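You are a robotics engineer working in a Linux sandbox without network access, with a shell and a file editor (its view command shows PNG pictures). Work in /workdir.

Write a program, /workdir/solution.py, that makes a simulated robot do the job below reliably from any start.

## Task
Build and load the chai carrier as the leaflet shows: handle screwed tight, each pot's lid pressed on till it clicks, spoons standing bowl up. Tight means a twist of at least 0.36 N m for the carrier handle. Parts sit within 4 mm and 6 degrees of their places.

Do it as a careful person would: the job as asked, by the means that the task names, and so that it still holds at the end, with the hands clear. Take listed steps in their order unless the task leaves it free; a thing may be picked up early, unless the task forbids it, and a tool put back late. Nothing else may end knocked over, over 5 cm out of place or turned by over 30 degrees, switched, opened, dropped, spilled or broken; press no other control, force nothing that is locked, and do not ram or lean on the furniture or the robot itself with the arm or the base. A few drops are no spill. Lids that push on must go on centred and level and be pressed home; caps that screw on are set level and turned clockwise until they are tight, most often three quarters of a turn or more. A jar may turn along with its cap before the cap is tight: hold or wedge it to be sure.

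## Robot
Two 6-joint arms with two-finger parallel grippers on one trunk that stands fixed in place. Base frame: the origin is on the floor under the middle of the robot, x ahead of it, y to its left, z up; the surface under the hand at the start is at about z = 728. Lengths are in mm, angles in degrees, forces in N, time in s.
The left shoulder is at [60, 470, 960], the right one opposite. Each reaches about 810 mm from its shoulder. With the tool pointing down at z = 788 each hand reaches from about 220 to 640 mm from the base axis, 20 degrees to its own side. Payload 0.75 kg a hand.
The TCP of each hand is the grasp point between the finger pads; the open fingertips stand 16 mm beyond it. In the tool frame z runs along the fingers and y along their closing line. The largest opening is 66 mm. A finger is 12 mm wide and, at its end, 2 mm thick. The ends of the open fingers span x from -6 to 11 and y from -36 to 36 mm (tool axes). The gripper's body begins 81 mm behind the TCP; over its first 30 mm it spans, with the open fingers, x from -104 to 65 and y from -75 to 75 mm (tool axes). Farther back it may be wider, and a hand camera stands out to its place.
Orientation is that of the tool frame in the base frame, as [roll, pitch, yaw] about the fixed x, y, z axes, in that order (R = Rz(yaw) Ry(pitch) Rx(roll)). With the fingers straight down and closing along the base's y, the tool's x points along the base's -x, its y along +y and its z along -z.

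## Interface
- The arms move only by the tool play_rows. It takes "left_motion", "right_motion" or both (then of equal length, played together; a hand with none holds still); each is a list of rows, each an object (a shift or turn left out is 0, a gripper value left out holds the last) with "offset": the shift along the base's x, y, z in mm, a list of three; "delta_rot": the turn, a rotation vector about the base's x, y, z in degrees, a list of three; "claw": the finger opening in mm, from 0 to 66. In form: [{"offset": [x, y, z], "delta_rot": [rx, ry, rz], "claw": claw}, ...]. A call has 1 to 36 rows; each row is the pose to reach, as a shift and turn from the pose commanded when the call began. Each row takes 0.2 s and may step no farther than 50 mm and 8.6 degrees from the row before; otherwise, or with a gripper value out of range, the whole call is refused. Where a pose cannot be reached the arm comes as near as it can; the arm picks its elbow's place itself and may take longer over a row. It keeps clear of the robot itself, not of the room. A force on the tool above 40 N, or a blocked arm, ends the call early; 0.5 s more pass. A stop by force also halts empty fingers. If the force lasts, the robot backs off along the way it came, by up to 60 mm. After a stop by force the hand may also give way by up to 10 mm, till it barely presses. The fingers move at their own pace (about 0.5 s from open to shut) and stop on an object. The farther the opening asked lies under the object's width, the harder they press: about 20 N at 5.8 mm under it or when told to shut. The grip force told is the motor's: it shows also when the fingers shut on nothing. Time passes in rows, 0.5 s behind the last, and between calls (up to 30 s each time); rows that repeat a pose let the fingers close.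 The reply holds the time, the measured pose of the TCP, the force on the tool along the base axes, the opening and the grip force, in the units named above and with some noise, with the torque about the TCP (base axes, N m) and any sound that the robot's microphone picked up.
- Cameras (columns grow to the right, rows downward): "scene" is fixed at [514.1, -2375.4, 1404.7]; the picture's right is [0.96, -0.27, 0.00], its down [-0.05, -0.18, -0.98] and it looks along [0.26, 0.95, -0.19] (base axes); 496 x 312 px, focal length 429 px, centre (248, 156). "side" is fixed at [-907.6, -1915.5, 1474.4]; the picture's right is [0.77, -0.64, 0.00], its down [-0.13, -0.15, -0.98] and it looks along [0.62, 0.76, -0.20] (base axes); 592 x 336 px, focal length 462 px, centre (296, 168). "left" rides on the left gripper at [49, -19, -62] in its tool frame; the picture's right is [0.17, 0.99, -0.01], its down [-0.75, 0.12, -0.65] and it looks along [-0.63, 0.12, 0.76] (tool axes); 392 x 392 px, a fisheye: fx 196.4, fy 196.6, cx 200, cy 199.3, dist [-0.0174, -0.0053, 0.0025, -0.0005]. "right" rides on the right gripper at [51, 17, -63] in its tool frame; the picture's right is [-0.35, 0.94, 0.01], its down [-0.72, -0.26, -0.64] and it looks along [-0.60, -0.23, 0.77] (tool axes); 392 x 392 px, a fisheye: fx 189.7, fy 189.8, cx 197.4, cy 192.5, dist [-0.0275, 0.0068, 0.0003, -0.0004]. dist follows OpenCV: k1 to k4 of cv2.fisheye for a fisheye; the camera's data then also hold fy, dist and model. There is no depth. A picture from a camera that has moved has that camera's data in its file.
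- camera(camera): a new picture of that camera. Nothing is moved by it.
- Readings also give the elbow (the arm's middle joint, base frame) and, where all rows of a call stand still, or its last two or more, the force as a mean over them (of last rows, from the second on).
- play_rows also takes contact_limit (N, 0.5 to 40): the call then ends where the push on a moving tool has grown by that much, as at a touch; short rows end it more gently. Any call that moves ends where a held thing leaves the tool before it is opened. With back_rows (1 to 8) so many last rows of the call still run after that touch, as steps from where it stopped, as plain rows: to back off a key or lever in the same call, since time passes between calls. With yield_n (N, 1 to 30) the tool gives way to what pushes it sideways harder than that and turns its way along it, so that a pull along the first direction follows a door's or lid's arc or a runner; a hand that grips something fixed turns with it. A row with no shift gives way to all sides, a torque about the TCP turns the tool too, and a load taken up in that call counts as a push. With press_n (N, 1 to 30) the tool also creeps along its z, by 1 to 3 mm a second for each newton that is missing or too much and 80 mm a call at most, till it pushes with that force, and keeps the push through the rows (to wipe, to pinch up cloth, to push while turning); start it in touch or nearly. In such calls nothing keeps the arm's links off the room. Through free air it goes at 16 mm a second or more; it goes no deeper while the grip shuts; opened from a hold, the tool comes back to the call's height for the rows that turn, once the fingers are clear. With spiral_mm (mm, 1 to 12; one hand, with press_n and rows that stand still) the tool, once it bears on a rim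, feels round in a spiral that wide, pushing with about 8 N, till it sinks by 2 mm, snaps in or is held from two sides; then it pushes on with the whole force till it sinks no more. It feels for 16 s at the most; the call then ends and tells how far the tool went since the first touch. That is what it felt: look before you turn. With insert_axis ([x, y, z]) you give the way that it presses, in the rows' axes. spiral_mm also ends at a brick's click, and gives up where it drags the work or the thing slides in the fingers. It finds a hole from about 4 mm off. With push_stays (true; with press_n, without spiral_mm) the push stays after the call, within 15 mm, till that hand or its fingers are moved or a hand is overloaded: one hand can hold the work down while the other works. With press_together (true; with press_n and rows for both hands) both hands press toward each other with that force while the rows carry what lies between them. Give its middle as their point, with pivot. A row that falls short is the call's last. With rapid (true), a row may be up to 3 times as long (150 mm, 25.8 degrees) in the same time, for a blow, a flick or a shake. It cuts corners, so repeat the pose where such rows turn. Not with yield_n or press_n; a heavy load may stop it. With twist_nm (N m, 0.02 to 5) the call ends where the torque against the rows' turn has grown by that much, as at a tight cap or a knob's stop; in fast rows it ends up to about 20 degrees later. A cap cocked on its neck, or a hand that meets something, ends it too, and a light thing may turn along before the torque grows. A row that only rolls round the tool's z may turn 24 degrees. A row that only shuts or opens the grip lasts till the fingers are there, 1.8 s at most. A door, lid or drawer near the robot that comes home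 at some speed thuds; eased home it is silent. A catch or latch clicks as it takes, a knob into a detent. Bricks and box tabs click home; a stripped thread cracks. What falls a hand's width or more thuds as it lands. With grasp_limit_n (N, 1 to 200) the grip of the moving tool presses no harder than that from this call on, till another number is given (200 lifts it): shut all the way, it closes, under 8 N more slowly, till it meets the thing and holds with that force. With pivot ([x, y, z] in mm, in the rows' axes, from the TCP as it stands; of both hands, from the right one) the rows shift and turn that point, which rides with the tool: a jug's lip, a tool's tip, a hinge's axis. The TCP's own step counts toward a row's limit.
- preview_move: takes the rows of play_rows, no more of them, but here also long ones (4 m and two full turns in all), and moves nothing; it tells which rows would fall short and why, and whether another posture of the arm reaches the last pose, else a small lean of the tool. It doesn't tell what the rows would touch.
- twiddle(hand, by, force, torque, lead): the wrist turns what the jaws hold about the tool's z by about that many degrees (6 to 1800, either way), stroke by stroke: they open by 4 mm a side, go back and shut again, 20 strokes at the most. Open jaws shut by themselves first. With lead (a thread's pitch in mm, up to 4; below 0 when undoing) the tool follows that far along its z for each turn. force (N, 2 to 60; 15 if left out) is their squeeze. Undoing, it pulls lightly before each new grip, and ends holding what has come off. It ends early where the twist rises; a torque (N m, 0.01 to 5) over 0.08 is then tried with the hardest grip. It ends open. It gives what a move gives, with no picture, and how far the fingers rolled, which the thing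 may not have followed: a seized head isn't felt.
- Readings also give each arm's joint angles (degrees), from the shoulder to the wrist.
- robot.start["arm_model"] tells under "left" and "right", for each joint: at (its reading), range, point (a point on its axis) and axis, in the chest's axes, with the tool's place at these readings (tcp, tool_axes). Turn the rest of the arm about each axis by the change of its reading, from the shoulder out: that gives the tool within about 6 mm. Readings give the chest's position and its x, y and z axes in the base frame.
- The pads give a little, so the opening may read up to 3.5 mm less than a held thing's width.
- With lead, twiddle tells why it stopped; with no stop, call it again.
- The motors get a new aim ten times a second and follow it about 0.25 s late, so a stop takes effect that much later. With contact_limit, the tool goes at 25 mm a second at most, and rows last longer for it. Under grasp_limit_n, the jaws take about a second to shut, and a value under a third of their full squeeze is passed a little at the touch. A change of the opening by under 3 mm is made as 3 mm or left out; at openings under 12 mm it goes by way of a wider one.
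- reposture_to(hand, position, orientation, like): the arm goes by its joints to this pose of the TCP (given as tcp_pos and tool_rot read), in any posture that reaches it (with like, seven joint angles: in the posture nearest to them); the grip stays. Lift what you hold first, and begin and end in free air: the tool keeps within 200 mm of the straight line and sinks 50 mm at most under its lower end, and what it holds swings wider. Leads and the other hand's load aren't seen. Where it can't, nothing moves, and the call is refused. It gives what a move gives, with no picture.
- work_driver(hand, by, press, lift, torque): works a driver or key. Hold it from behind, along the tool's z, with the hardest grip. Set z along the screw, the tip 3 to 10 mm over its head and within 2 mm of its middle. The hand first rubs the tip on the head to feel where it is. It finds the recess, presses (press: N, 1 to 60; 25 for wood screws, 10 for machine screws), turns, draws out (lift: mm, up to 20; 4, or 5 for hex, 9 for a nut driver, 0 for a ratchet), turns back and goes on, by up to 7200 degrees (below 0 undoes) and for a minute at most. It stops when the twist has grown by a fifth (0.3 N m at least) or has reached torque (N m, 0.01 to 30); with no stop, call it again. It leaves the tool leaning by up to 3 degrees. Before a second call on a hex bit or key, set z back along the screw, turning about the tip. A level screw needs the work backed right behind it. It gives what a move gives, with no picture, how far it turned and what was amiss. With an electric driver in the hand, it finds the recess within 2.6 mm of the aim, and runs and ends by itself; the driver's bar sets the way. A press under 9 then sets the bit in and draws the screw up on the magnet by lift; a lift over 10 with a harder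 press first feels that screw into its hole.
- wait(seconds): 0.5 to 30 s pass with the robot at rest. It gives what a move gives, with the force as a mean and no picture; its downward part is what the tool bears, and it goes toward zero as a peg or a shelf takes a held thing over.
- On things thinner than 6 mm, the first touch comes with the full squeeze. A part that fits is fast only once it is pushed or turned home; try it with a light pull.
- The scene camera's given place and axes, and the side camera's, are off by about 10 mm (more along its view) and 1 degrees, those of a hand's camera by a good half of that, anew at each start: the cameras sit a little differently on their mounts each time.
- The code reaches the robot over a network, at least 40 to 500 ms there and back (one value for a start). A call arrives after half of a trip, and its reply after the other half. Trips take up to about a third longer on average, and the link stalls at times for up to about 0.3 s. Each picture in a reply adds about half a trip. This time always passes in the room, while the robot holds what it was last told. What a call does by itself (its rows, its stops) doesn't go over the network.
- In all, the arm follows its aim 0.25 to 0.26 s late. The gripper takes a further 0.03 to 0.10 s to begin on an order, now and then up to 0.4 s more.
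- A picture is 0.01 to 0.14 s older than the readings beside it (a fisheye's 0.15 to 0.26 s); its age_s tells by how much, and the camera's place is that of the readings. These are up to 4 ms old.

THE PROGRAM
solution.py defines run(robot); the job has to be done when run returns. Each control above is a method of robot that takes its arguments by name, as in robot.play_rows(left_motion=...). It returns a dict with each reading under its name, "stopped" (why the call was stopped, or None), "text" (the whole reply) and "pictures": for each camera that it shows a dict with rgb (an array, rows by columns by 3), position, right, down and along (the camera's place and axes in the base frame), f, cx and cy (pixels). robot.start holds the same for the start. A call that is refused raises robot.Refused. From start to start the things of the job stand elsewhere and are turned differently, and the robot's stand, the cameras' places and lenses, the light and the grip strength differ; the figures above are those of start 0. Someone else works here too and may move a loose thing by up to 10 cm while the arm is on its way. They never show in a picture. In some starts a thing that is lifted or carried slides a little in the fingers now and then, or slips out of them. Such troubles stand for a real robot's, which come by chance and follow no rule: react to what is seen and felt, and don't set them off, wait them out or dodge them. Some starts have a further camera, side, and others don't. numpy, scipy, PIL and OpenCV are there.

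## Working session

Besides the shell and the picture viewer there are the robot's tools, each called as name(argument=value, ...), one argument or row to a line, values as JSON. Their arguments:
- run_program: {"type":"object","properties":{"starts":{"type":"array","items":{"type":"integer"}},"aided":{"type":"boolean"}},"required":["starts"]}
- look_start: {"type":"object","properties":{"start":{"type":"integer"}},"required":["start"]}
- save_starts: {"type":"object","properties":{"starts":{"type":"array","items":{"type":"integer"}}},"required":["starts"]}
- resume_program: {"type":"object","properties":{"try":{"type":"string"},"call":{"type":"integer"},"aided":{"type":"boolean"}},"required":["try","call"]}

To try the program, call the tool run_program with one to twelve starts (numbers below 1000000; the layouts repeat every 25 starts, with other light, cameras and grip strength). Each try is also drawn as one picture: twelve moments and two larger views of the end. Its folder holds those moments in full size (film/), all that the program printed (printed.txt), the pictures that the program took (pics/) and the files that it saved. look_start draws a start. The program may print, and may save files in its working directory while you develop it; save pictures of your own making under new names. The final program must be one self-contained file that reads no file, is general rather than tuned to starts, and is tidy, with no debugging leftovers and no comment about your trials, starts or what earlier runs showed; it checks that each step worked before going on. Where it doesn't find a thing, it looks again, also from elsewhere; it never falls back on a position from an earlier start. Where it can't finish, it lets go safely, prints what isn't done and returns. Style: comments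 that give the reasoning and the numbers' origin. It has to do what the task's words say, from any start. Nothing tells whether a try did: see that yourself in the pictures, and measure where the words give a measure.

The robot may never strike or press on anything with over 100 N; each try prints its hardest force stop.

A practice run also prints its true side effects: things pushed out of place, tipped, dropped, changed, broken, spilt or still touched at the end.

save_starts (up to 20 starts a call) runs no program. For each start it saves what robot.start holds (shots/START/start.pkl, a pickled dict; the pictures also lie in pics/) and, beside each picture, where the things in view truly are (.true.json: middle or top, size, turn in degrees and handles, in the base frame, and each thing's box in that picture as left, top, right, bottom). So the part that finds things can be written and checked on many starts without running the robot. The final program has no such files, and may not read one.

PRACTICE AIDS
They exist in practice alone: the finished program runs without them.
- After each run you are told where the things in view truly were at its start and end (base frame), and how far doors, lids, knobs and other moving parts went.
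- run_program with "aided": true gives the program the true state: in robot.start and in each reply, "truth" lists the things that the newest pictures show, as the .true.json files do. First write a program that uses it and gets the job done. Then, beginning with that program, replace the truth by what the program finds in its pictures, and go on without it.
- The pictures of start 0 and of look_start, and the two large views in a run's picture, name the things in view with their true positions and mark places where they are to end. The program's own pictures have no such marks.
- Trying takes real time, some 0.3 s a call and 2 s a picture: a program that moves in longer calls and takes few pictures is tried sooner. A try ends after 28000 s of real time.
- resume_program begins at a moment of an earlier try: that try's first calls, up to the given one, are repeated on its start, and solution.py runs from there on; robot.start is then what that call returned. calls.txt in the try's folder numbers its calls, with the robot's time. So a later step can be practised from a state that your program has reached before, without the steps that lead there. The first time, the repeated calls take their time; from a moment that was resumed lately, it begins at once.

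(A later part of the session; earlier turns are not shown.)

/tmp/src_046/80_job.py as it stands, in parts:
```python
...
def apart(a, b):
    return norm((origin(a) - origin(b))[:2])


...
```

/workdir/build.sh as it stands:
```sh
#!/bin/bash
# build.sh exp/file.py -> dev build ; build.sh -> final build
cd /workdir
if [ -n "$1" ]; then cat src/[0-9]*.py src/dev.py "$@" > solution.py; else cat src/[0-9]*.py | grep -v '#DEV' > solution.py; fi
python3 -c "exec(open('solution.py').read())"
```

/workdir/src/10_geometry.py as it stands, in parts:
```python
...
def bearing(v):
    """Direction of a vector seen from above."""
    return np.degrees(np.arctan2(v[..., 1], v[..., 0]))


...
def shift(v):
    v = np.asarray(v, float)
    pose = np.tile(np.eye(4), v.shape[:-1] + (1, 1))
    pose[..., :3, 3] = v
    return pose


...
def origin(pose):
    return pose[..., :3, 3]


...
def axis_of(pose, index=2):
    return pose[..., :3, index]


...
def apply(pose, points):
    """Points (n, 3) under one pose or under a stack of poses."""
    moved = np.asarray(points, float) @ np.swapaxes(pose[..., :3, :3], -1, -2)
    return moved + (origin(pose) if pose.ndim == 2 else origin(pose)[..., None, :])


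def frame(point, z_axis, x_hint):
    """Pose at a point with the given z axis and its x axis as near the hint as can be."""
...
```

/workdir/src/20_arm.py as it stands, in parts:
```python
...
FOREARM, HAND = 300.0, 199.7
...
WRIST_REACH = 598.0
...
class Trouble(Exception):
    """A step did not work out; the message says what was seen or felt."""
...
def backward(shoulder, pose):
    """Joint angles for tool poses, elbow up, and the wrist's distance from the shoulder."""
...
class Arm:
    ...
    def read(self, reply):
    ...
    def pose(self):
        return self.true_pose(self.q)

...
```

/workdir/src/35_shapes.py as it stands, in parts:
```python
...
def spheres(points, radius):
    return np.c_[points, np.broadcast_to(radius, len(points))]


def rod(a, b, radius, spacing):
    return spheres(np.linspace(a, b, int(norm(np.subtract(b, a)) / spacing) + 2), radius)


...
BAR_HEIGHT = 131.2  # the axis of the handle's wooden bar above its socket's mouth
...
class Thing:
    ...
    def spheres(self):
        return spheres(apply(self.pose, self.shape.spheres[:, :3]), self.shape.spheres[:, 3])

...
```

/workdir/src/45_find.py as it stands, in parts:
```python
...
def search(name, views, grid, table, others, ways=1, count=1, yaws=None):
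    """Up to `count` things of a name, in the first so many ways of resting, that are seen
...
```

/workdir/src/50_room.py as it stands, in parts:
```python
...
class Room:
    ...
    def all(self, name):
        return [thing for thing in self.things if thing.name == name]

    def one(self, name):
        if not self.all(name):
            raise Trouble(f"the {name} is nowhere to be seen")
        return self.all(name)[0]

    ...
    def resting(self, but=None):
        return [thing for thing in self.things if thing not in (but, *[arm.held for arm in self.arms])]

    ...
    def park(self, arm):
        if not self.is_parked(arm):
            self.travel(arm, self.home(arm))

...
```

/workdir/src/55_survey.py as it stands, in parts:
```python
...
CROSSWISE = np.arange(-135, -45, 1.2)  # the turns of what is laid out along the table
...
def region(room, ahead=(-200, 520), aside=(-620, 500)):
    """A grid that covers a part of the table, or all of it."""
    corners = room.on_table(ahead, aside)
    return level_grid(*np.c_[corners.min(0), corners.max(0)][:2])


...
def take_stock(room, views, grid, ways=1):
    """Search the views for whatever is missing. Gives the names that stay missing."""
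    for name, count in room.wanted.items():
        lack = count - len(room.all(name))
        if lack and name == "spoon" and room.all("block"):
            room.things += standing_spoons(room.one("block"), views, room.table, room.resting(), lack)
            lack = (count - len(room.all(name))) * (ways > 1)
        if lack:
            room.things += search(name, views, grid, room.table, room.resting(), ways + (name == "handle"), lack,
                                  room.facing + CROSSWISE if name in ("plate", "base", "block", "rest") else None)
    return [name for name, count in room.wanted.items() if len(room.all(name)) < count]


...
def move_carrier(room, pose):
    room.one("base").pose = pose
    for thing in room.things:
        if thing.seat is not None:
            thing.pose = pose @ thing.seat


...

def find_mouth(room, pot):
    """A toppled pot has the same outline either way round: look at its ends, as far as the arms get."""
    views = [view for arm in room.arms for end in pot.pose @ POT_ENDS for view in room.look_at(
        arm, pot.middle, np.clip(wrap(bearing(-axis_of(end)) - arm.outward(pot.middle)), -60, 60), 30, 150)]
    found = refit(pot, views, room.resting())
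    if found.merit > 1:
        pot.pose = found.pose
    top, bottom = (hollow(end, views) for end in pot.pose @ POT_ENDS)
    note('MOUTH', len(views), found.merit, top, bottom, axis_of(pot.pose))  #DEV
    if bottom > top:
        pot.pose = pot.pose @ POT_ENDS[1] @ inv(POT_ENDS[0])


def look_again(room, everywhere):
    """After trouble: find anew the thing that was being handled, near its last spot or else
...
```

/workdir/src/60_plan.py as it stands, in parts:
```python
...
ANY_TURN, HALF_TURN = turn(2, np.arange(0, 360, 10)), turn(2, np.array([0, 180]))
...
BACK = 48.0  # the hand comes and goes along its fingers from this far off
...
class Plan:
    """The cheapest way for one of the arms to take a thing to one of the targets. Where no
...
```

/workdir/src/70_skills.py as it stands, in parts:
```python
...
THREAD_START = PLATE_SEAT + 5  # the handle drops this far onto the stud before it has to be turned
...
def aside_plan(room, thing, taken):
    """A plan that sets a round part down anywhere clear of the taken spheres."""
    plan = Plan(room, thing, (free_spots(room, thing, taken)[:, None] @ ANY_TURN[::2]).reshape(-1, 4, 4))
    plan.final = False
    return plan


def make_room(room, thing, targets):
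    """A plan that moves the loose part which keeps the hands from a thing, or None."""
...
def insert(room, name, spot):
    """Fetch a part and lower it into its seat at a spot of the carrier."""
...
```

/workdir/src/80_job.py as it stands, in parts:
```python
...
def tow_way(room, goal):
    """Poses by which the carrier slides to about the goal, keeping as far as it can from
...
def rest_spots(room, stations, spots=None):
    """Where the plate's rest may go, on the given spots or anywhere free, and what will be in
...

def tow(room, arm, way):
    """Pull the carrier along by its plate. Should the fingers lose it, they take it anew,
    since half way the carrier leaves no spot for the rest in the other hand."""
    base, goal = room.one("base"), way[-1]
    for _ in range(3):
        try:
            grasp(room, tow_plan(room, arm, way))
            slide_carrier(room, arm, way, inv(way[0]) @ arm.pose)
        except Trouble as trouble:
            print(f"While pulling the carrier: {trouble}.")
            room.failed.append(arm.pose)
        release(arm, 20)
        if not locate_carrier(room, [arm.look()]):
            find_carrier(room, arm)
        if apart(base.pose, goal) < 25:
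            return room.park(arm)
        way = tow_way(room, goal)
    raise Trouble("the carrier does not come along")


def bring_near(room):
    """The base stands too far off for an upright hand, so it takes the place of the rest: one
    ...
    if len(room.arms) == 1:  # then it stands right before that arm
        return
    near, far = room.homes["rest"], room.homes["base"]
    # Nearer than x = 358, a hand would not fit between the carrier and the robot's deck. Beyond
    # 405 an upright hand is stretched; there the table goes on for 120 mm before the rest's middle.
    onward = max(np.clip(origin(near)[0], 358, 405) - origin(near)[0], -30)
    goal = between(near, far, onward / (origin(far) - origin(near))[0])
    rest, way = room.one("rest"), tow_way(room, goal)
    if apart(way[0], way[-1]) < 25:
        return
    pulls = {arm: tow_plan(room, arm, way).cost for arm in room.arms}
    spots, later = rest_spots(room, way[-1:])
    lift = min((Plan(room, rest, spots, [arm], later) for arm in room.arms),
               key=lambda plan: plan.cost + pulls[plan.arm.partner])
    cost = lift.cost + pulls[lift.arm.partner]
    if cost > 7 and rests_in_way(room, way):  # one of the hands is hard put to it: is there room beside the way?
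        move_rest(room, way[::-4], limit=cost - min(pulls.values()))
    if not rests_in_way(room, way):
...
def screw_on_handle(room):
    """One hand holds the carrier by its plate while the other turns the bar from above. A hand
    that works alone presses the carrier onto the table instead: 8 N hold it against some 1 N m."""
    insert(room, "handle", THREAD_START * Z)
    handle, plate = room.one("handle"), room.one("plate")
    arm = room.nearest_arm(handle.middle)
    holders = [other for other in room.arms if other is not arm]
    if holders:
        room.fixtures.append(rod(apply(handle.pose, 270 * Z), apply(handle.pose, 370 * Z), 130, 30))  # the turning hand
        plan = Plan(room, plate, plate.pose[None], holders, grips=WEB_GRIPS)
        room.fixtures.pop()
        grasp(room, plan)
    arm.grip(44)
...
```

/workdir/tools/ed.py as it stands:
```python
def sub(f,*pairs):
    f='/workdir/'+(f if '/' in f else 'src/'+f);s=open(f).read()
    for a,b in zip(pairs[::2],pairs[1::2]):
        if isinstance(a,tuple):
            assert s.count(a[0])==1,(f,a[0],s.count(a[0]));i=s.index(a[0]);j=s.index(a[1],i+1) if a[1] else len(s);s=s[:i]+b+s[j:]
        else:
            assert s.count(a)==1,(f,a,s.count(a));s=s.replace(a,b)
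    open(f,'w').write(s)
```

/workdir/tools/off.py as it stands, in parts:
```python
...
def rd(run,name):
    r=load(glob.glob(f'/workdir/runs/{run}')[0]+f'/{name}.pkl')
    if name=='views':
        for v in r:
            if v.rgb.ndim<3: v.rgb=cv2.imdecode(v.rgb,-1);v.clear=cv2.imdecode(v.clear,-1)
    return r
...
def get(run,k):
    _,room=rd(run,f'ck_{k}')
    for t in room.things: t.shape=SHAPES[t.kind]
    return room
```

```bash
cd /workdir && sed -n '291,447p' src/70_skills.py; sed -n '84,200p' src/60_plan.py
```

```text
def put_down(room, arm, target):
    """Set what is held on the table, or a spoon back into its block."""
    thing = arm.held
    depth = 30 * (thing.kind == "spoon" and lean(target) < 20)
    for aim in SPOON_AIMS if depth else AIMS[:1]:
        room.travel(arm, arm.solve(shift((depth + 20) * Z) @ target @ inv(arm.in_hand))[0])
        check_hold(room, arm)
        goal = shift(aim) @ target @ inv(arm.in_hand)
        entered = not depth or enter(arm, shift(depth * Z) @ goal)
        down = entered and lower(arm, goal) < (12 if thing.kind == "rest" else 7)
        note('put', origin(arm.pose) - origin(goal))  #DEV
        if down:
            release(arm)
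            thing.pose = target
            return look_closely(room, arm, thing)
        arm.move(shift(20 * Z) @ arm.pose, step=10)
    raise Trouble(f"something is in the way of the {thing.name}")


def aside_plan(room, thing, taken):
    """A plan that sets a round part down anywhere clear of the taken spheres."""
    plan = Plan(room, thing, (free_spots(room, thing, taken)[:, None] @ ANY_TURN[::2]).reshape(-1, 4, 4))
    plan.final = False
    return plan


def make_room(room, thing, targets):
    """A plan that moves the loose part which keeps the hands from a thing, or None."""
    others = [other for other in room.things if other.kind in ROUND and other.seat is None and other is not thing]
    for other in sorted(others, key=lambda other: norm(other.middle - thing.middle))[:4]:
        room.things.remove(other)
        freed, obstacles = Plan(room, thing, targets, relay=True), room.obstacles()
        room.things.append(other)
        if freed.cost == np.inf:
            continue
        # It goes neither into that hand's way again, nor into the way that the carrier will slide.
        taken = np.vstack([obstacles, rod(thing.middle, apply(thing.pose @ freed.grip, -HAND * Z), 80, 20),
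                           rod(room.centre, origin(room.one("base").pose), 180, 20)])
        plan = aside_plan(room, other, taken)
        if plan.cost < np.inf:
            return plan


def draw_near(room, glass):
    """A plan that brings a glass in from the limit of the reach, just far enough for a proper grip."""
    arm = room.nearest_arm(glass.middle)
    far, way = combos((50, 90, 130), (0, 20, -20, 40, -40))
    spots = shift(-far[:, None] * heading(arm.outward(glass.middle) + way)) @ glass.pose
    spots = spots[clearance(spots, glass.shape.pieces, room.obstacles([glass])) > 10][:4]
    plan = Plan(room, glass, (spots[:, None] @ ANY_TURN).reshape(-1, 4, 4), [arm], grips=TIP_GRIPS)
    plan.final = False
    return plan


def fetch(room, thing, seats):
    """Take a part in a grip that suits one of the seats; if need be, by way of other spots, or
    after moving another. Gives the arm that holds it."""
    for _ in range(6):
        targets = room.one("base").pose @ seats
        plan = Plan(room, thing, targets, relay=True)
        if plan.cost == np.inf:
            plan = make_room(room, thing, targets) or plan
        if not plan.can_take and thing.kind == "glass" and not thing.toppled:
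            if rake_in(room, thing):
                continue
            plan = draw_near(room, thing)
        with contextlib.suppress(OutOfReach):  # then plan anew, from what that hand has seen
            if plan.final:
                pick(room, plan)
                return plan.arm
            if plan.thing.stands_in_hole:
                spin = inv(thing.pose) @ plan.target
                grasp(room, plan)
                plan.arm.move(thing.pose @ spin @ inv(plan.arm.in_hand))
                release(plan.arm)
            else:
                pick(room, plan)
                put_down(room, plan.arm, plan.target)
    raise Trouble(f"no grip on the {thing.name} leads to its place")


def choose(room, name, targets):
    """Of like parts that suit the targets about equally, one from the right: the glasses'
    holes that are left for later are hard to reach from there. What cannot be got at waits
    till its neighbours are gone."""
    loose = room.loose(name)
    if not loose:
        raise Trouble(f"no loose {name} is to be seen")
    if len(loose) == 1:
        return loose[0]
    plans = [Plan(room, thing, targets) for thing in loose]
    return min(plans, key=lambda plan: (not plan.can_take, min(plan.cost, 9) + plan.thing.middle[1] / 200)).thing


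def seated_at(room, name, spot):
    return [thing for thing in room.all(name) if thing.seat is not None and norm(origin(thing.seat) - spot) < 10]


def on_stud(room, arm):
    """Whether the held handle has gone down over the stud. That takes a look: the hand sinks as
    far where the socket goes beside the stud, or where the handle slides up between the pads."""
    seen = locate_carrier(room, [check_hold(room, arm)], STUD_TOP * Z)
    off = apply(inv(room.one("base").pose), origin(arm.held.pose)) - THREAD_START * Z
    note('ON STUD', seen, off)  #DEV
    return seen and norm(off[:2]) < 6 and off[2] < ENTRY["handle"] / 2


def insert(room, name, spot):
    """Fetch a part and lower it into its seat at a spot of the carrier."""
    if seated_at(room, name, spot):
        return
    slide = SPOON_SLIDE * Z * (name == "spoon")
    seats = shift(spot + slide) @ ANY_TURN
    thing = choose(room, name, room.one("base").pose @ seats)
    arm = fetch(room, thing, seats)
    for aim in SPOON_AIMS if name == "spoon" else AIMS:
        seat = hover(room, arm, seats)
        goal = shift(aim) @ room.one("base").pose @ seat @ inv(arm.in_hand)
        rim = shift(ENTRY[thing.kind] * Z) @ goal
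        arm.heard = ""
        home = enter(arm, rim)
        if home and thing.kind == "lid":
            press_on(arm)
        elif home:
            beyond = 0.5 if thing.kind == "spoon" else 3
            home = lower(arm, goal, beyond) < max(4, 0.2 * ENTRY[thing.kind])
        if home and thing.kind == "handle":
            home = on_stud(room, arm)
        if home and thing.kind in ("glass", "pot", "lid"):
            centre(arm, goal)
        note('down', home, origin(arm.pose) - origin(goal), rel(thing.kind, spot))  #DEV
        if home:
            thing.seat = shift(-slide) @ seat
            release(arm)
            return inspect(room, thing, [arm.look()])
        arm.move(shift(14 * Z) @ rim, step=8)
    raise Trouble(f"the {thing.name} does not go into its place")


def press_on(arm):
    """Press a lid ever harder till it snaps home, which takes 25 N at most."""
    def snapped():
        return "snap" in arm.heard or "click" in arm.heard

    start = arm.pose
    for force in range(6, 43, 4):  # the joints' friction takes up part of it
        note('press', force, origin(arm.pose) - origin(start), *feel(arm)[:2])  #DEV
        if snapped() or arm.reply[arm.side + "_wrist_force"][2] > 33:  # the robot stops at 40
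            break
        arm.follow([arm.q], effort=pushing(arm, -force * Z))
    arm.guess_command()  # ease off outright: a hard push may have reset the command unannounced
    arm.fix_command()
    note('eased', origin(arm.pose) - origin(start), *feel(arm)[:2])  #DEV
    if not snapped():
        arm.move(shift(25 * Z) @ start, step=8)
        raise Trouble(f"the {arm.held.name} does not click home")



def rate(room, arm, thing, grips, places, obstacles):
    """The cost of every grip (last axis) on a thing at each of several poses; infinite
    where the hand cannot get there, or cannot come and go freely."""
    if len(places) > 1 and len(places) * len(grips.poses) > 8000:  # in halves, to spare memory
        return np.vstack([rate(room, arm, thing, grips, half, obstacles) for half in np.array_split(places, 2)])
    stroke = STROKE[thing.kind] * (grips is not BOWL_GRIPS)
    reserve = min(room.reserve, 0) if arm.held is thing else room.reserve
    poses = places[:, None] @ grips.poses
    stops = np.array([poses, poses @ shift(-BACK / 2 * Z), poses @ shift(-BACK * Z),
                      *[shift(stroke * part * Z) @ poses for part in (1 / 3, 2 / 3, 1)]])
    q, far = backward(arm.shoulder, stops)
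    # Room to the limits for later corrections, roughly in millimetres at the fingers.
    spare = np.minimum(q - arm.zeros - JOINT_LOW, JOINT_HIGH + arm.zeros - q) * [4, 4, 2, 0.6, 0.6, 0.6]
    spare[..., 1] *= np.clip((q[..., 2] - 11) / 45, 0, 1)  # with a straighter elbow, the shoulder turns more for each
    spare = np.minimum(spare.min(-1), WRIST_REACH - far).min(0)
    body = hand_pieces(arm)
    ok = (spare > max(reserve, 0)) & (np.abs(q - q[0]).max((0, -1)) < 35)
    ok &= clearance(grips.poses, body, thing.shape.spheres) > reserve
    gap = np.full(ok.shape, reserve - 2.0)
    gap[ok] = clearance(stops[:, ok].reshape(-1, 4, 4), body, obstacles, room.table).reshape(len(stops), -1).min(0) - 4
    floor = room.table - 30 * (thing.kind == "rest")  # on its low bars, the tips are meant to come that near
    for opening in np.unique(grips.openings):
        some = (gap > reserve - 2) & (grips.openings == opening)
        closing = zip(finger_pieces(opening), finger_pieces(grips.widths[grips.openings == opening].min()))
        fingers = clearance(stops[:, some].reshape(-1, 4, 4), list(map(np.vstack, closing)), obstacles, floor)
        gap[some] = np.minimum(gap[some], fingers.reshape(len(stops), -1).min(0))
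    cost = 1.5 * np.exp(-gap / 5) + np.exp(-np.abs(spare) / 8) + (q[0, ..., 3] / 110)**2 + (q[0, ..., 5] / 300)**2
    cost += 0.7 * np.exp(-np.abs(WRIST_REACH - far[0]) / 20)  # a stretched arm is less steady
    if thing.kind == "rest":  # it comes down some millimetres off, and has to be taken again from there
        around = clearance(places, thing.shape.pieces, obstacles)[:, None]
        cost += 4 * np.exp(-around / 8) + 3 * np.exp(-gap / 8)
    if thing.kind == "handle":  # the plate has to show under its foot, and the picture ends 59 degrees out
        sight = unit(origin(inv(grips.poses @ arm.mount) @ shift(-25 * Z)))
        cost += np.clip((np.degrees(np.arccos(sight[:, 2])) - 59) / 8, 0, 1.5)
        socket = apply(inv(grips.poses), ring(9 * Z, 13, 12)[:, :3]).reshape(-1, 3)  # nor may the fingers hide that
        hidden = behind(map(faces_of, finger_pieces(9, FINGER_SEEN)), socket, origin(arm.mount), 0)
        cost += hidden.reshape(-1, 12).mean(1)**3
    for count, pose in enumerate(room.failed):  # what has gone wrong is tried another way, ever more keenly
        unlike = norm(origin(poses) - origin(pose)) / 60 + norm(norm(poses[..., :3, :3] - pose[:3, :3])) / 0.6
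        cost += (1 + count / 2) * np.exp(-unlike)
    return np.where(gap > reserve - 2, cost, np.inf)


def free_spots(room, thing, obstacles, least_gap=10, way=0):
    """Poses in which a thing can be put down for a while, as usual (way 0) or on its side (1).
    Only the ground between the parts as first seen is known to be bare table."""
    if thing.stands_in_hole:  # it is just turned where it stands
        return thing.pose @ ANY_TURN[1:18:2]
    if thing.kind == "spoon" and not way:
        holes = room.one("block").pose @ shift(BLOCK_HOLES)
        return np.vstack([hole @ ANY_TURN[:18] for hole in holes
                          if not any(norm(origin(spoon.pose) - origin(hole)) < 10 for spoon in room.all("spoon"))])
    pose, _, period = RESTS[thing.kind][-way]
    pose = shift(-apply(pose, thing.shape.middle) * [1, 1, 0]) @ pose
    axes = shift(room.centre) @ turn(2, bearing(axis_of(room.one("base").pose, 0)))
    x, y, yaw = combos(range(-400, 480, 16), range(-96, 330, 16), np.arange(0, period or 1, period / 12 or 1))
    poses = axes @ shift(np.c_[x, y, 0 * x]) @ turn(2, yaw) @ pose
    beyond = (apply(poses, thing.shape.corners)[..., :2] @ room.ground[:, :2].T).max(1) + room.ground[:, 2]
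    gap = np.minimum(clearance(poses, thing.shape.pieces, obstacles), 20 - beyond.max(1))
    spacing = np.clip(np.sqrt(np.sum(gap > least_gap)), 8, 40) * (2 if period == 360 else 1)  # a few hundred at most
    found = []
    while gap.max() > least_gap:
        best = gap.argmax()
        found.append(poses[best])
        gap[(yaw == yaw[best]) & (np.hypot(x - x[best], y - y[best]) < spacing)] = 0
    if thing.kind == "sleeve" and not way:  # small enough to stand between the holes of the ring plate
        found += list(room.one("plate").pose @ shift(box([0], (29, -29), [0])))
    return np.reshape(found, (-1, 4, 4))


class Plan:
    """The cheapest way for one of the arms to take a thing to one of the targets. Where no
    single grip serves well, it leads to a spot where another grip or arm can take over.
    `later` are the obstacles at the time of placing, if they differ from those now."""
    EXTRA_MOVE = 2.5

    def __init__(self, room, thing, targets, arms=None, later=None, relay=False, grips=None):
        arms, grips = arms or room.arms, grips or (TOPPLED_GRIPS if thing.toppled else GRIPS)[thing.kind]
        alike = ANY_TURN if thing.kind in ROUND else HALF_TURN
        if thing.seat is not None or thing.kind == "rest":  # these are not to be turned end for end unasked
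            alike = alike[:1]
        now = room.obstacles([thing])

        def costs(places, grips=grips, obstacles=now):  # by place, then by arm and grip
            rates = [rate(room, arm, thing, grips, places.reshape(-1, 4, 4), obstacles) + grips.costs / 2
                     for arm in arms]
            return np.hstack(rates).reshape(*places.shape[:-2], -1)

        taking = costs(thing.pose @ alike)
        self.thing, self.arm, self.cost, self.final = thing, arms[0], np.inf, True
        self.can_take, self.by_tips = taking.min() < np.inf, grips is TIP_GRIPS
        if not (self.can_take and len(targets)):
            return
        placing = costs(targets, grips.ends, now if later is None else later)
        self.cost = (taking.min(0) + placing.min(0)).min()
        if relay and self.cost > 2 * self.EXTRA_MOVE:
            spots = np.vstack([free_spots(room, thing, now, way=way) for way in range(1 + thing.toppled)])
            spots = spots[:, None] @ alike[::2 if thing.kind in ROUND else 1]
            if len(spots):
                passing = np.array([costs(spot) for spot in spots])
                best = passing.min(1)
                onward = (best + placing.min(0)).min(1) + self.EXTRA_MOVE
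                onward = np.minimum(onward, ((best[:, None] + best).min(2) + onward).min(1) + self.EXTRA_MOVE)
                total = (best + taking.min(0)).min(1) + onward
                if total.min() < self.cost:
                    self.cost, self.final = total.min(), False
                    targets, placing = spots[total.argmin()], passing[total.argmin()]
        choice = (taking.min(0) + placing.min(0)).argmin()
        side, i = divmod(choice, len(grips.poses))
        turned = alike[taking[:, choice].argmin()]
        self.grip, self.target = turned @ grips.poses[i], targets[placing[:, choice].argmin()] @ inv(turned)
        self.end_grip = turned @ grips.ends.poses[i]
        self.arm, self.width, self.opening = arms[side], grips.widths[i], grips.openings[i]
```

```bash
cd /workdir && sed -n '/def obstacles/,/^    def [a-z_]*(/p' src/50_room.py; sed -n '/^def spheres/,/^def [a-z_]*(/p' src/*.py; sed -n '/^class Thing/,$p' src/35_shapes.py; for d in runs/0[6-9]*; do n=$(sed -n '/CHECKPOINT 3 /,/CHECKPOINT 4 /p' $d/printed.txt 2>/dev/null | grep -a -c -E "PLAN (glass|.* pot|.* lid)"); [ "$n" != 0 ] && echo $d $n; done
cd tools && cat > e.py <<'E'
from ed import *
sub('70_skills.py',
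'''    """A plan that moves the loose part which keeps the hands from a thing, or None."""
    others =''',
'''    """A plan that moves the loose part which keeps the hands from a thing, or None."""
    def plan_if(other, elsewhere):
        here, other.pose = other.pose, elsewhere
        plan, other.pose = Plan(room, thing, targets, relay=True), here
        return plan

    others =''',
'''        room.things.remove(other)
        freed, obstacles = Plan(room, thing, targets, relay=True), room.obstacles()
        room.things.append(other)
''',
'''        freed = plan_if(other, shift(-1000 * Z))  # as if it were gone
''',
'''        taken = np.vstack([obstacles, rod(thing.middle, apply(thing.pose @ freed.grip, -HAND * Z), 80, 20),
                           rod(room.centre, origin(room.one("base").pose), 180, 20)])
        plan = aside_plan(room, other, taken)
        if plan.cost < np.inf:
            return plan
''',
'''        taken = [room.obstacles(), rod(thing.middle, apply(thing.pose @ freed.grip, -HAND * Z), 80, 20),
                 rod(room.centre, origin(room.one("base").pose), 180, 20)]
        for _ in range(4):
            plan = aside_plan(room, other, np.vstack(taken))
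            if plan.cost == np.inf:
                break
            if plan_if(other, plan.target).cost < np.inf:
                return plan
            taken.append(spheres(origin(plan.target), 50))
''')
sub('55_survey.py',
'''        if lack:
            room.things += search(name, views, grid, room.table, room.resting(), ways + (name == "handle"), lack,
                                  room.facing + CROSSWISE if name in ("plate", "base", "block", "rest") else None)
''',
'''        if lack:
            as_laid_out = name in ("base", "block") or name in ("plate", "rest") and ways == 1
            room.things += search(name, views, grid, room.table, room.resting(), ways + (name == "handle"), lack,
                                  room.facing + CROSSWISE if as_laid_out else None)
''',
'''    """Search the views for whatever is missing. Gives the names that stay missing."""''',
'''    """Search the views for whatever is missing; with two ways, also as it may have fallen.
    Gives the names that stay missing."""''')
sub('80_job.py',
'''def tow(room, arm, way):
''',
'''def stud_in_reach(room):
    """Whether an upright hand can come down on the handle's bar."""
    above = frame(apply(room.one("base").pose, (THREAD_START + BAR_HEIGHT + BACK) * Z), -Z, X)
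    return any(backward(arm.shoulder, above)[1] < WRIST_REACH for arm in room.arms)


def has_arrived(room, goal):
    """The carrier swivels in the fingers and may stay behind, which matters at the reach's limit."""
    return apart(room.one("base").pose, goal) < (25 if stud_in_reach(room) else 6)


def tow(room, arm, way):
''',
'''    base, goal = room.one("base"), way[-1]
    for _ in range(3):''',
'''    goal = way[-1]
    for _ in range(3):''',
'''        if apart(base.pose, goal) < 25:
''','''        if has_arrived(room, goal):
''',
'''    if apart(way[0], way[-1]) < 25:
''','''    if has_arrived(room, way[-1]):
''',
'''    insert(room, "handle", THREAD_START * Z)
    handle, plate''',
'''    if not stud_in_reach(room):  # the carrier has been moved since
        bring_near(room)
    insert(room, "handle", THREAD_START * Z)
    handle, plate''')
E
python3 e.py
```

```text
    def obstacles(self, ignore=()):
        return np.vstack([t.spheres() for t in self.resting() if t not in ignore] + self.fixtures)

    def body_of(self, arm):
def spheres(points, radius):
    return np.c_[points, np.broadcast_to(radius, len(points))]


def rod(a, b, radius, spacing):
class Thing:
    """A part with its pose on the table; while an arm holds it, that arm knows the pose."""

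    def __init__(self, name, pose):
        self.name, self.kind = name, name.split()[-1]
        self.shape, self.pose = SHAPES[self.kind], pose
        self.seat = None  # once it is fitted: its pose in the axes of the base

    @property
    def middle(self):
        return apply(self.pose, self.shape.middle)

    @property
    def stands_in_hole(self):
        return self.kind == "spoon" and lean(self.pose) < 20

    @property
    def toppled(self):
        return self.kind in ("glass", "pot", "sleeve", "spoon") and lean(self.pose) > 45

    def spheres(self):
        return spheres(apply(self.pose, self.shape.spheres[:, :3]), self.shape.spheres[:, 3])

    def takes_up(self, point, margin):
        """Whether it stands on that spot of the table."""
        local = apply(inv(self.pose), np.r_[point[:2], self.middle[2]])
        if self.kind == "base":
            local[2] = TRAY_FLOOR
        return any(np.all(faces[:, :3] @ local + faces[:, 3] < margin) for faces in self.shape.faces)

    def hides(self, points, eye):
        """Which points it hides from the eye."""
        rays = unit(points - eye)
        if norm(np.cross(rays, self.middle - eye)).min() > self.shape.size:
            return np.zeros(len(points), bool)
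        return self.shape.hides(apply(inv(self.pose), points), apply(inv(self.pose), eye), 1.0)


runs/067_start214 1
runs/078_start1010 1
runs/091_start310166 12
```

```bash
cd /workdir/tools && cat > e.py <<'E'
from ed import *
sub('80_job.py',
'''        if has_arrived(room, goal):
            return room.park(arm)
        way = tow_way(room, goal)
    raise Trouble("the carrier does not come along")
''',
'''        if has_arrived(room, goal):
            break
        way = tow_way(room, goal)
    if apart(room.one("base").pose, goal) > 25:
        raise Trouble("the carrier does not come along")
    room.park(arm)
''')
E
python3 e.py; cat > m1.py <<'E'
from off import *
import resource
for run in sys.argv[1:]:
    room=get(run,3);h=room.one('handle');targets=room.one('base').pose@shift(THREAD_START*Z)@ANY_TURN
    t=time.time();print(run,Plan(room,h,targets,relay=True).cost,time.time()-t,h.middle)
    P=Plan.__init__
    def spy(s,room,thing,*a,**k):
        P(s,room,thing,*a,**k);print('   ',thing.name,round(s.cost,2),s.final,origin(s.target) if s.cost<np.inf else '',round(time.time()-t),flush=True)
    Plan.__init__=spy
    p=make_room(room,h,targets);Plan.__init__=P
    print(p and (p.thing.name,p.thing.middle,origin(p.target)),time.time()-t,resource.getrusage(0).ru_maxrss//1000)
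E
timeout 550 python3 m1.py 091_start310166 078_start1010
```

```text
091_start310166 inf 0.09021377563476562 [ 396.38 -281.03  727.5 ]
    handle inf True  0
    handle 17.8 False [ 502.52 -155.08  731.49] 11
    glass 0.22 True [ 588.73 -229.32  718.49] 18
    handle inf True  18Traceback (most recent call last):
  File "/workdir/tools/m1.py", line 10, in <module>
    p=make_room(room,h,targets);Plan.__init__=P
  File "/workdir/src/70_skills.py", line 333, in make_room
    plan = aside_plan(room, other, np.vstack(taken))
                                   ~~~~~~~~~^^^^^^^
    return _nx.concatenate(arrs, 0, dtype=dtype, casting=casting)
           ~~~~~~~~~~~~~~~^^^^^^^^^^^^^^^^^^^^^^^^^^^^^^^^^^^^^^^
ValueError: all the input array dimensions except for the concatenation axis must match exactly, but along dimension 1, the array at index 0 has size 4 and the array at index 3 has size 2
```

```bash
cd /workdir/tools && cat > m2.py <<'E'
from off import *
import resource
run='091_start340244'
V=rd(run,'views')
seen=[r for r in rd(run,'rec') if r[0]=='seen' and r[3][1]=='rest']
find_carrier=lambda *a:None
for everywhere,vs,pose in ((False,V[139:142],shift(31*Z)@seen[-2][3][2]),(True,V[144:147],seen[-1][3][2])):
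    room=get(run,17);move_carrier(room,get(run,18).one('base').pose);rest=room.one('rest');rest.pose=pose;room.in_work=rest
    import off
    off.find_carrier=lambda *a:None;off.look_round=lambda *a:list(vs);off.survey=lambda *a:V[147:164]
    t=time.time();off.look_again(room,everywhere)
    print([(origin(r.pose),bearing(axis_of(r.pose,0)),getattr(r,'merit',0)) for r in room.all('rest')],time.time()-t,resource.getrusage(0).ru_maxrss//1000)
    rest=room.one('rest');spots=room.homes['rest'][None]
    for name,sp in (('as home',spots),('turned',spots@HALF_TURN[1])):
        print(name,Plan(room,rest,sp,later=rest_spots(room,[room.one('base').pose],sp)[1]).cost)
# whole-region searches with free turns
room.things.remove(room.one('rest'));t=time.time();print(take_stock(room,V[147:164],region(room),2),origin(room.one('rest').pose),time.time()-t)
run='091_start270061';V=rd(run,'views');room=get(run,1);p=room.one('plate');print(origin(p.pose),bearing(axis_of(p.pose,0)));room.things.remove(p)
n=int(open(f'/workdir/runs/{run}/printed.txt').read().split('] CHECKPOINT 0')[0].split('/')[-1])
t=time.time();print(take_stock(room,V[n-18:n],region(room),2),origin(room.one('plate').pose),bearing(axis_of(room.one('plate').pose,0)),room.one('plate').merit,time.time()-t,resource.getrusage(0).ru_maxrss//1000)
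E
timeout 550 python3 m2.py
```

```text
[0/0] looked again []
[(array([ 439.38, -202.39,  716.1 ]), np.float64(169.51337466893781), 2.2770920703455477)] 2.3118669986724854 260
as home 1.337124132200124
turned 1.062759255602713
[0/0] looked again []
[(array([ 439.36, -202.69,  716.11]), np.float64(169.51612686741237), 2.223344447249073)] 2.5286450386047363 271
as home 1.4573678530588625
turned 1.0628335629016707
[] [ 439.22 -202.83  716.11] 5.7675347328186035
[381.   37.4 748.8] -95.24687407784691
[] [381.19  37.3  748.92] 84.77438640985281 1.9316585562323447 13.916663408279419 388
```

```bash
cd /workdir/tools && cat > e.py <<'E'
from ed import *
sub('70_skills.py','taken.append(spheres(origin(plan.target), 50))','taken.append(spheres([origin(plan.target)], 50))',
'''        taken = [room.obstacles(), rod(thing.middle, apply(thing.pose @ freed.grip, -HAND * Z), 80, 20),
                 rod(room.centre, origin(room.one("base").pose), 180, 20)]
''',
'''        taken = [room.obstacles(), rod(room.centre, origin(room.one("base").pose), 180, 20),
                 *[rod(origin(pose), apply(pose @ freed.grip, -HAND * Z), 80, 20) for pose in (thing.pose, freed.target)]]
''')
sub('55_survey.py',
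'''            find_mouth(room, pot)
''','''            find_mouth(room, pot)
        for rest in room.all("rest") if thing and thing.kind == "rest" else ():
            if axis_of(rest.pose, 0) @ axis_of(thing.pose, 0) < 0:  # its ends look alike, but it has not spun round
                rest.pose = rest.pose @ HALF_TURN[1]
''')
E
python3 e.py; timeout 550 python3 m1.py 091_start310166 078_start1010; timeout 100 python3 m2.py | head -8; awk 'length>120 && !/#DEV/ {print FILENAME": "FNR}' ../src/[0-9]*.py
```

```text
091_start310166 inf 0.08696532249450684 [ 396.38 -281.03  727.5 ]
    handle inf True  0
    handle 17.8 False [ 502.52 -155.08  731.49] 10
    glass 0.28 True [ 604.13 -212.74  718.49] 17
    handle 21.3 False [ 486.53 -155.67  731.49] 27
('glass', array([ 513.82, -173.91,  760.84]), array([ 604.13, -212.74,  718.49])) 27.17450785636902 591
078_start1010 inf 0.08890318870544434 [ 447.82 -224.21  736.28]
    handle inf True  0
    handle inf True  0
    handle 4.25 True [361.31  93.2  773.68] 2
    glass 0.77 True [ 650.27 -175.91  726.41] 13
    handle 4.25 True [361.31  93.2  773.68] 16
('glass', array([ 582.56, -161.71,  768.22]), array([ 650.27, -175.91,  726.41])) 15.571503162384033 591
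[0/0] looked again []
[(array([ 439.38, -202.39,  716.1 ]), np.float64(-10.486625331062191), 2.2770920703455477)] 2.33943510055542 261
as home 1.062759255602713
turned 1.337124132200124
[0/0] looked again []
[(array([ 439.36, -202.69,  716.11]), np.float64(-10.483873132587657), 2.223344447249073)] 2.553284168243408 271
as home 1.0628335629016707
turned 1.4573678530588623
../src/70_skills.py: 331
```

```bash
cd /workdir/tools && cat > e.py <<'E'
from ed import *
sub('70_skills.py',
'''        taken = [room.obstacles(), rod(room.centre, origin(room.one("base").pose), 180, 20),
                 *[rod(origin(pose), apply(pose @ freed.grip, -HAND * Z), 80, 20) for pose in (thing.pose, freed.target)]]
''',
'''        taken = [rod(apply(pose, thing.shape.middle), apply(pose @ freed.grip, -HAND * Z), 80, 20)
                 for pose in (thing.pose, freed.target)]
        taken += [rod(room.centre, origin(room.one("base").pose), 180, 20), room.obstacles()]
''')
E
python3 e.py; timeout 550 python3 m1.py 091_start310166 078_start1010; cd ..; awk 'length>120 && !/#DEV/ {print FILENAME": "FNR}' src/[0-9]*.py; ./build.sh exp/full.py
```

```text
091_start310166 inf 0.09936261177062988 [ 396.38 -281.03  727.5 ]
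    handle inf True  0
    handle 17.8 False [ 502.52 -155.08  731.49] 12
    glass 2.26 True [596.48  -4.88 718.49] 18
    handle 17.8 False [ 502.52 -155.08  731.49] 29
('glass', array([ 513.82, -173.91,  760.84]), array([596.48,  -4.88, 718.49])) 28.76123309135437 590
078_start1010 inf 0.09500765800476074 [ 447.82 -224.21  736.28]
    handle inf True  0
    handle inf True  0
    handle 4.25 True [361.31  93.2  773.68] 2
    glass 0.77 True [ 650.27 -175.91  726.41] 13
    handle 4.25 True [361.31  93.2  773.68] 16
('glass', array([ 582.56, -161.71,  768.22]), array([ 650.27, -175.91,  726.41])) 15.680341243743896 590
```

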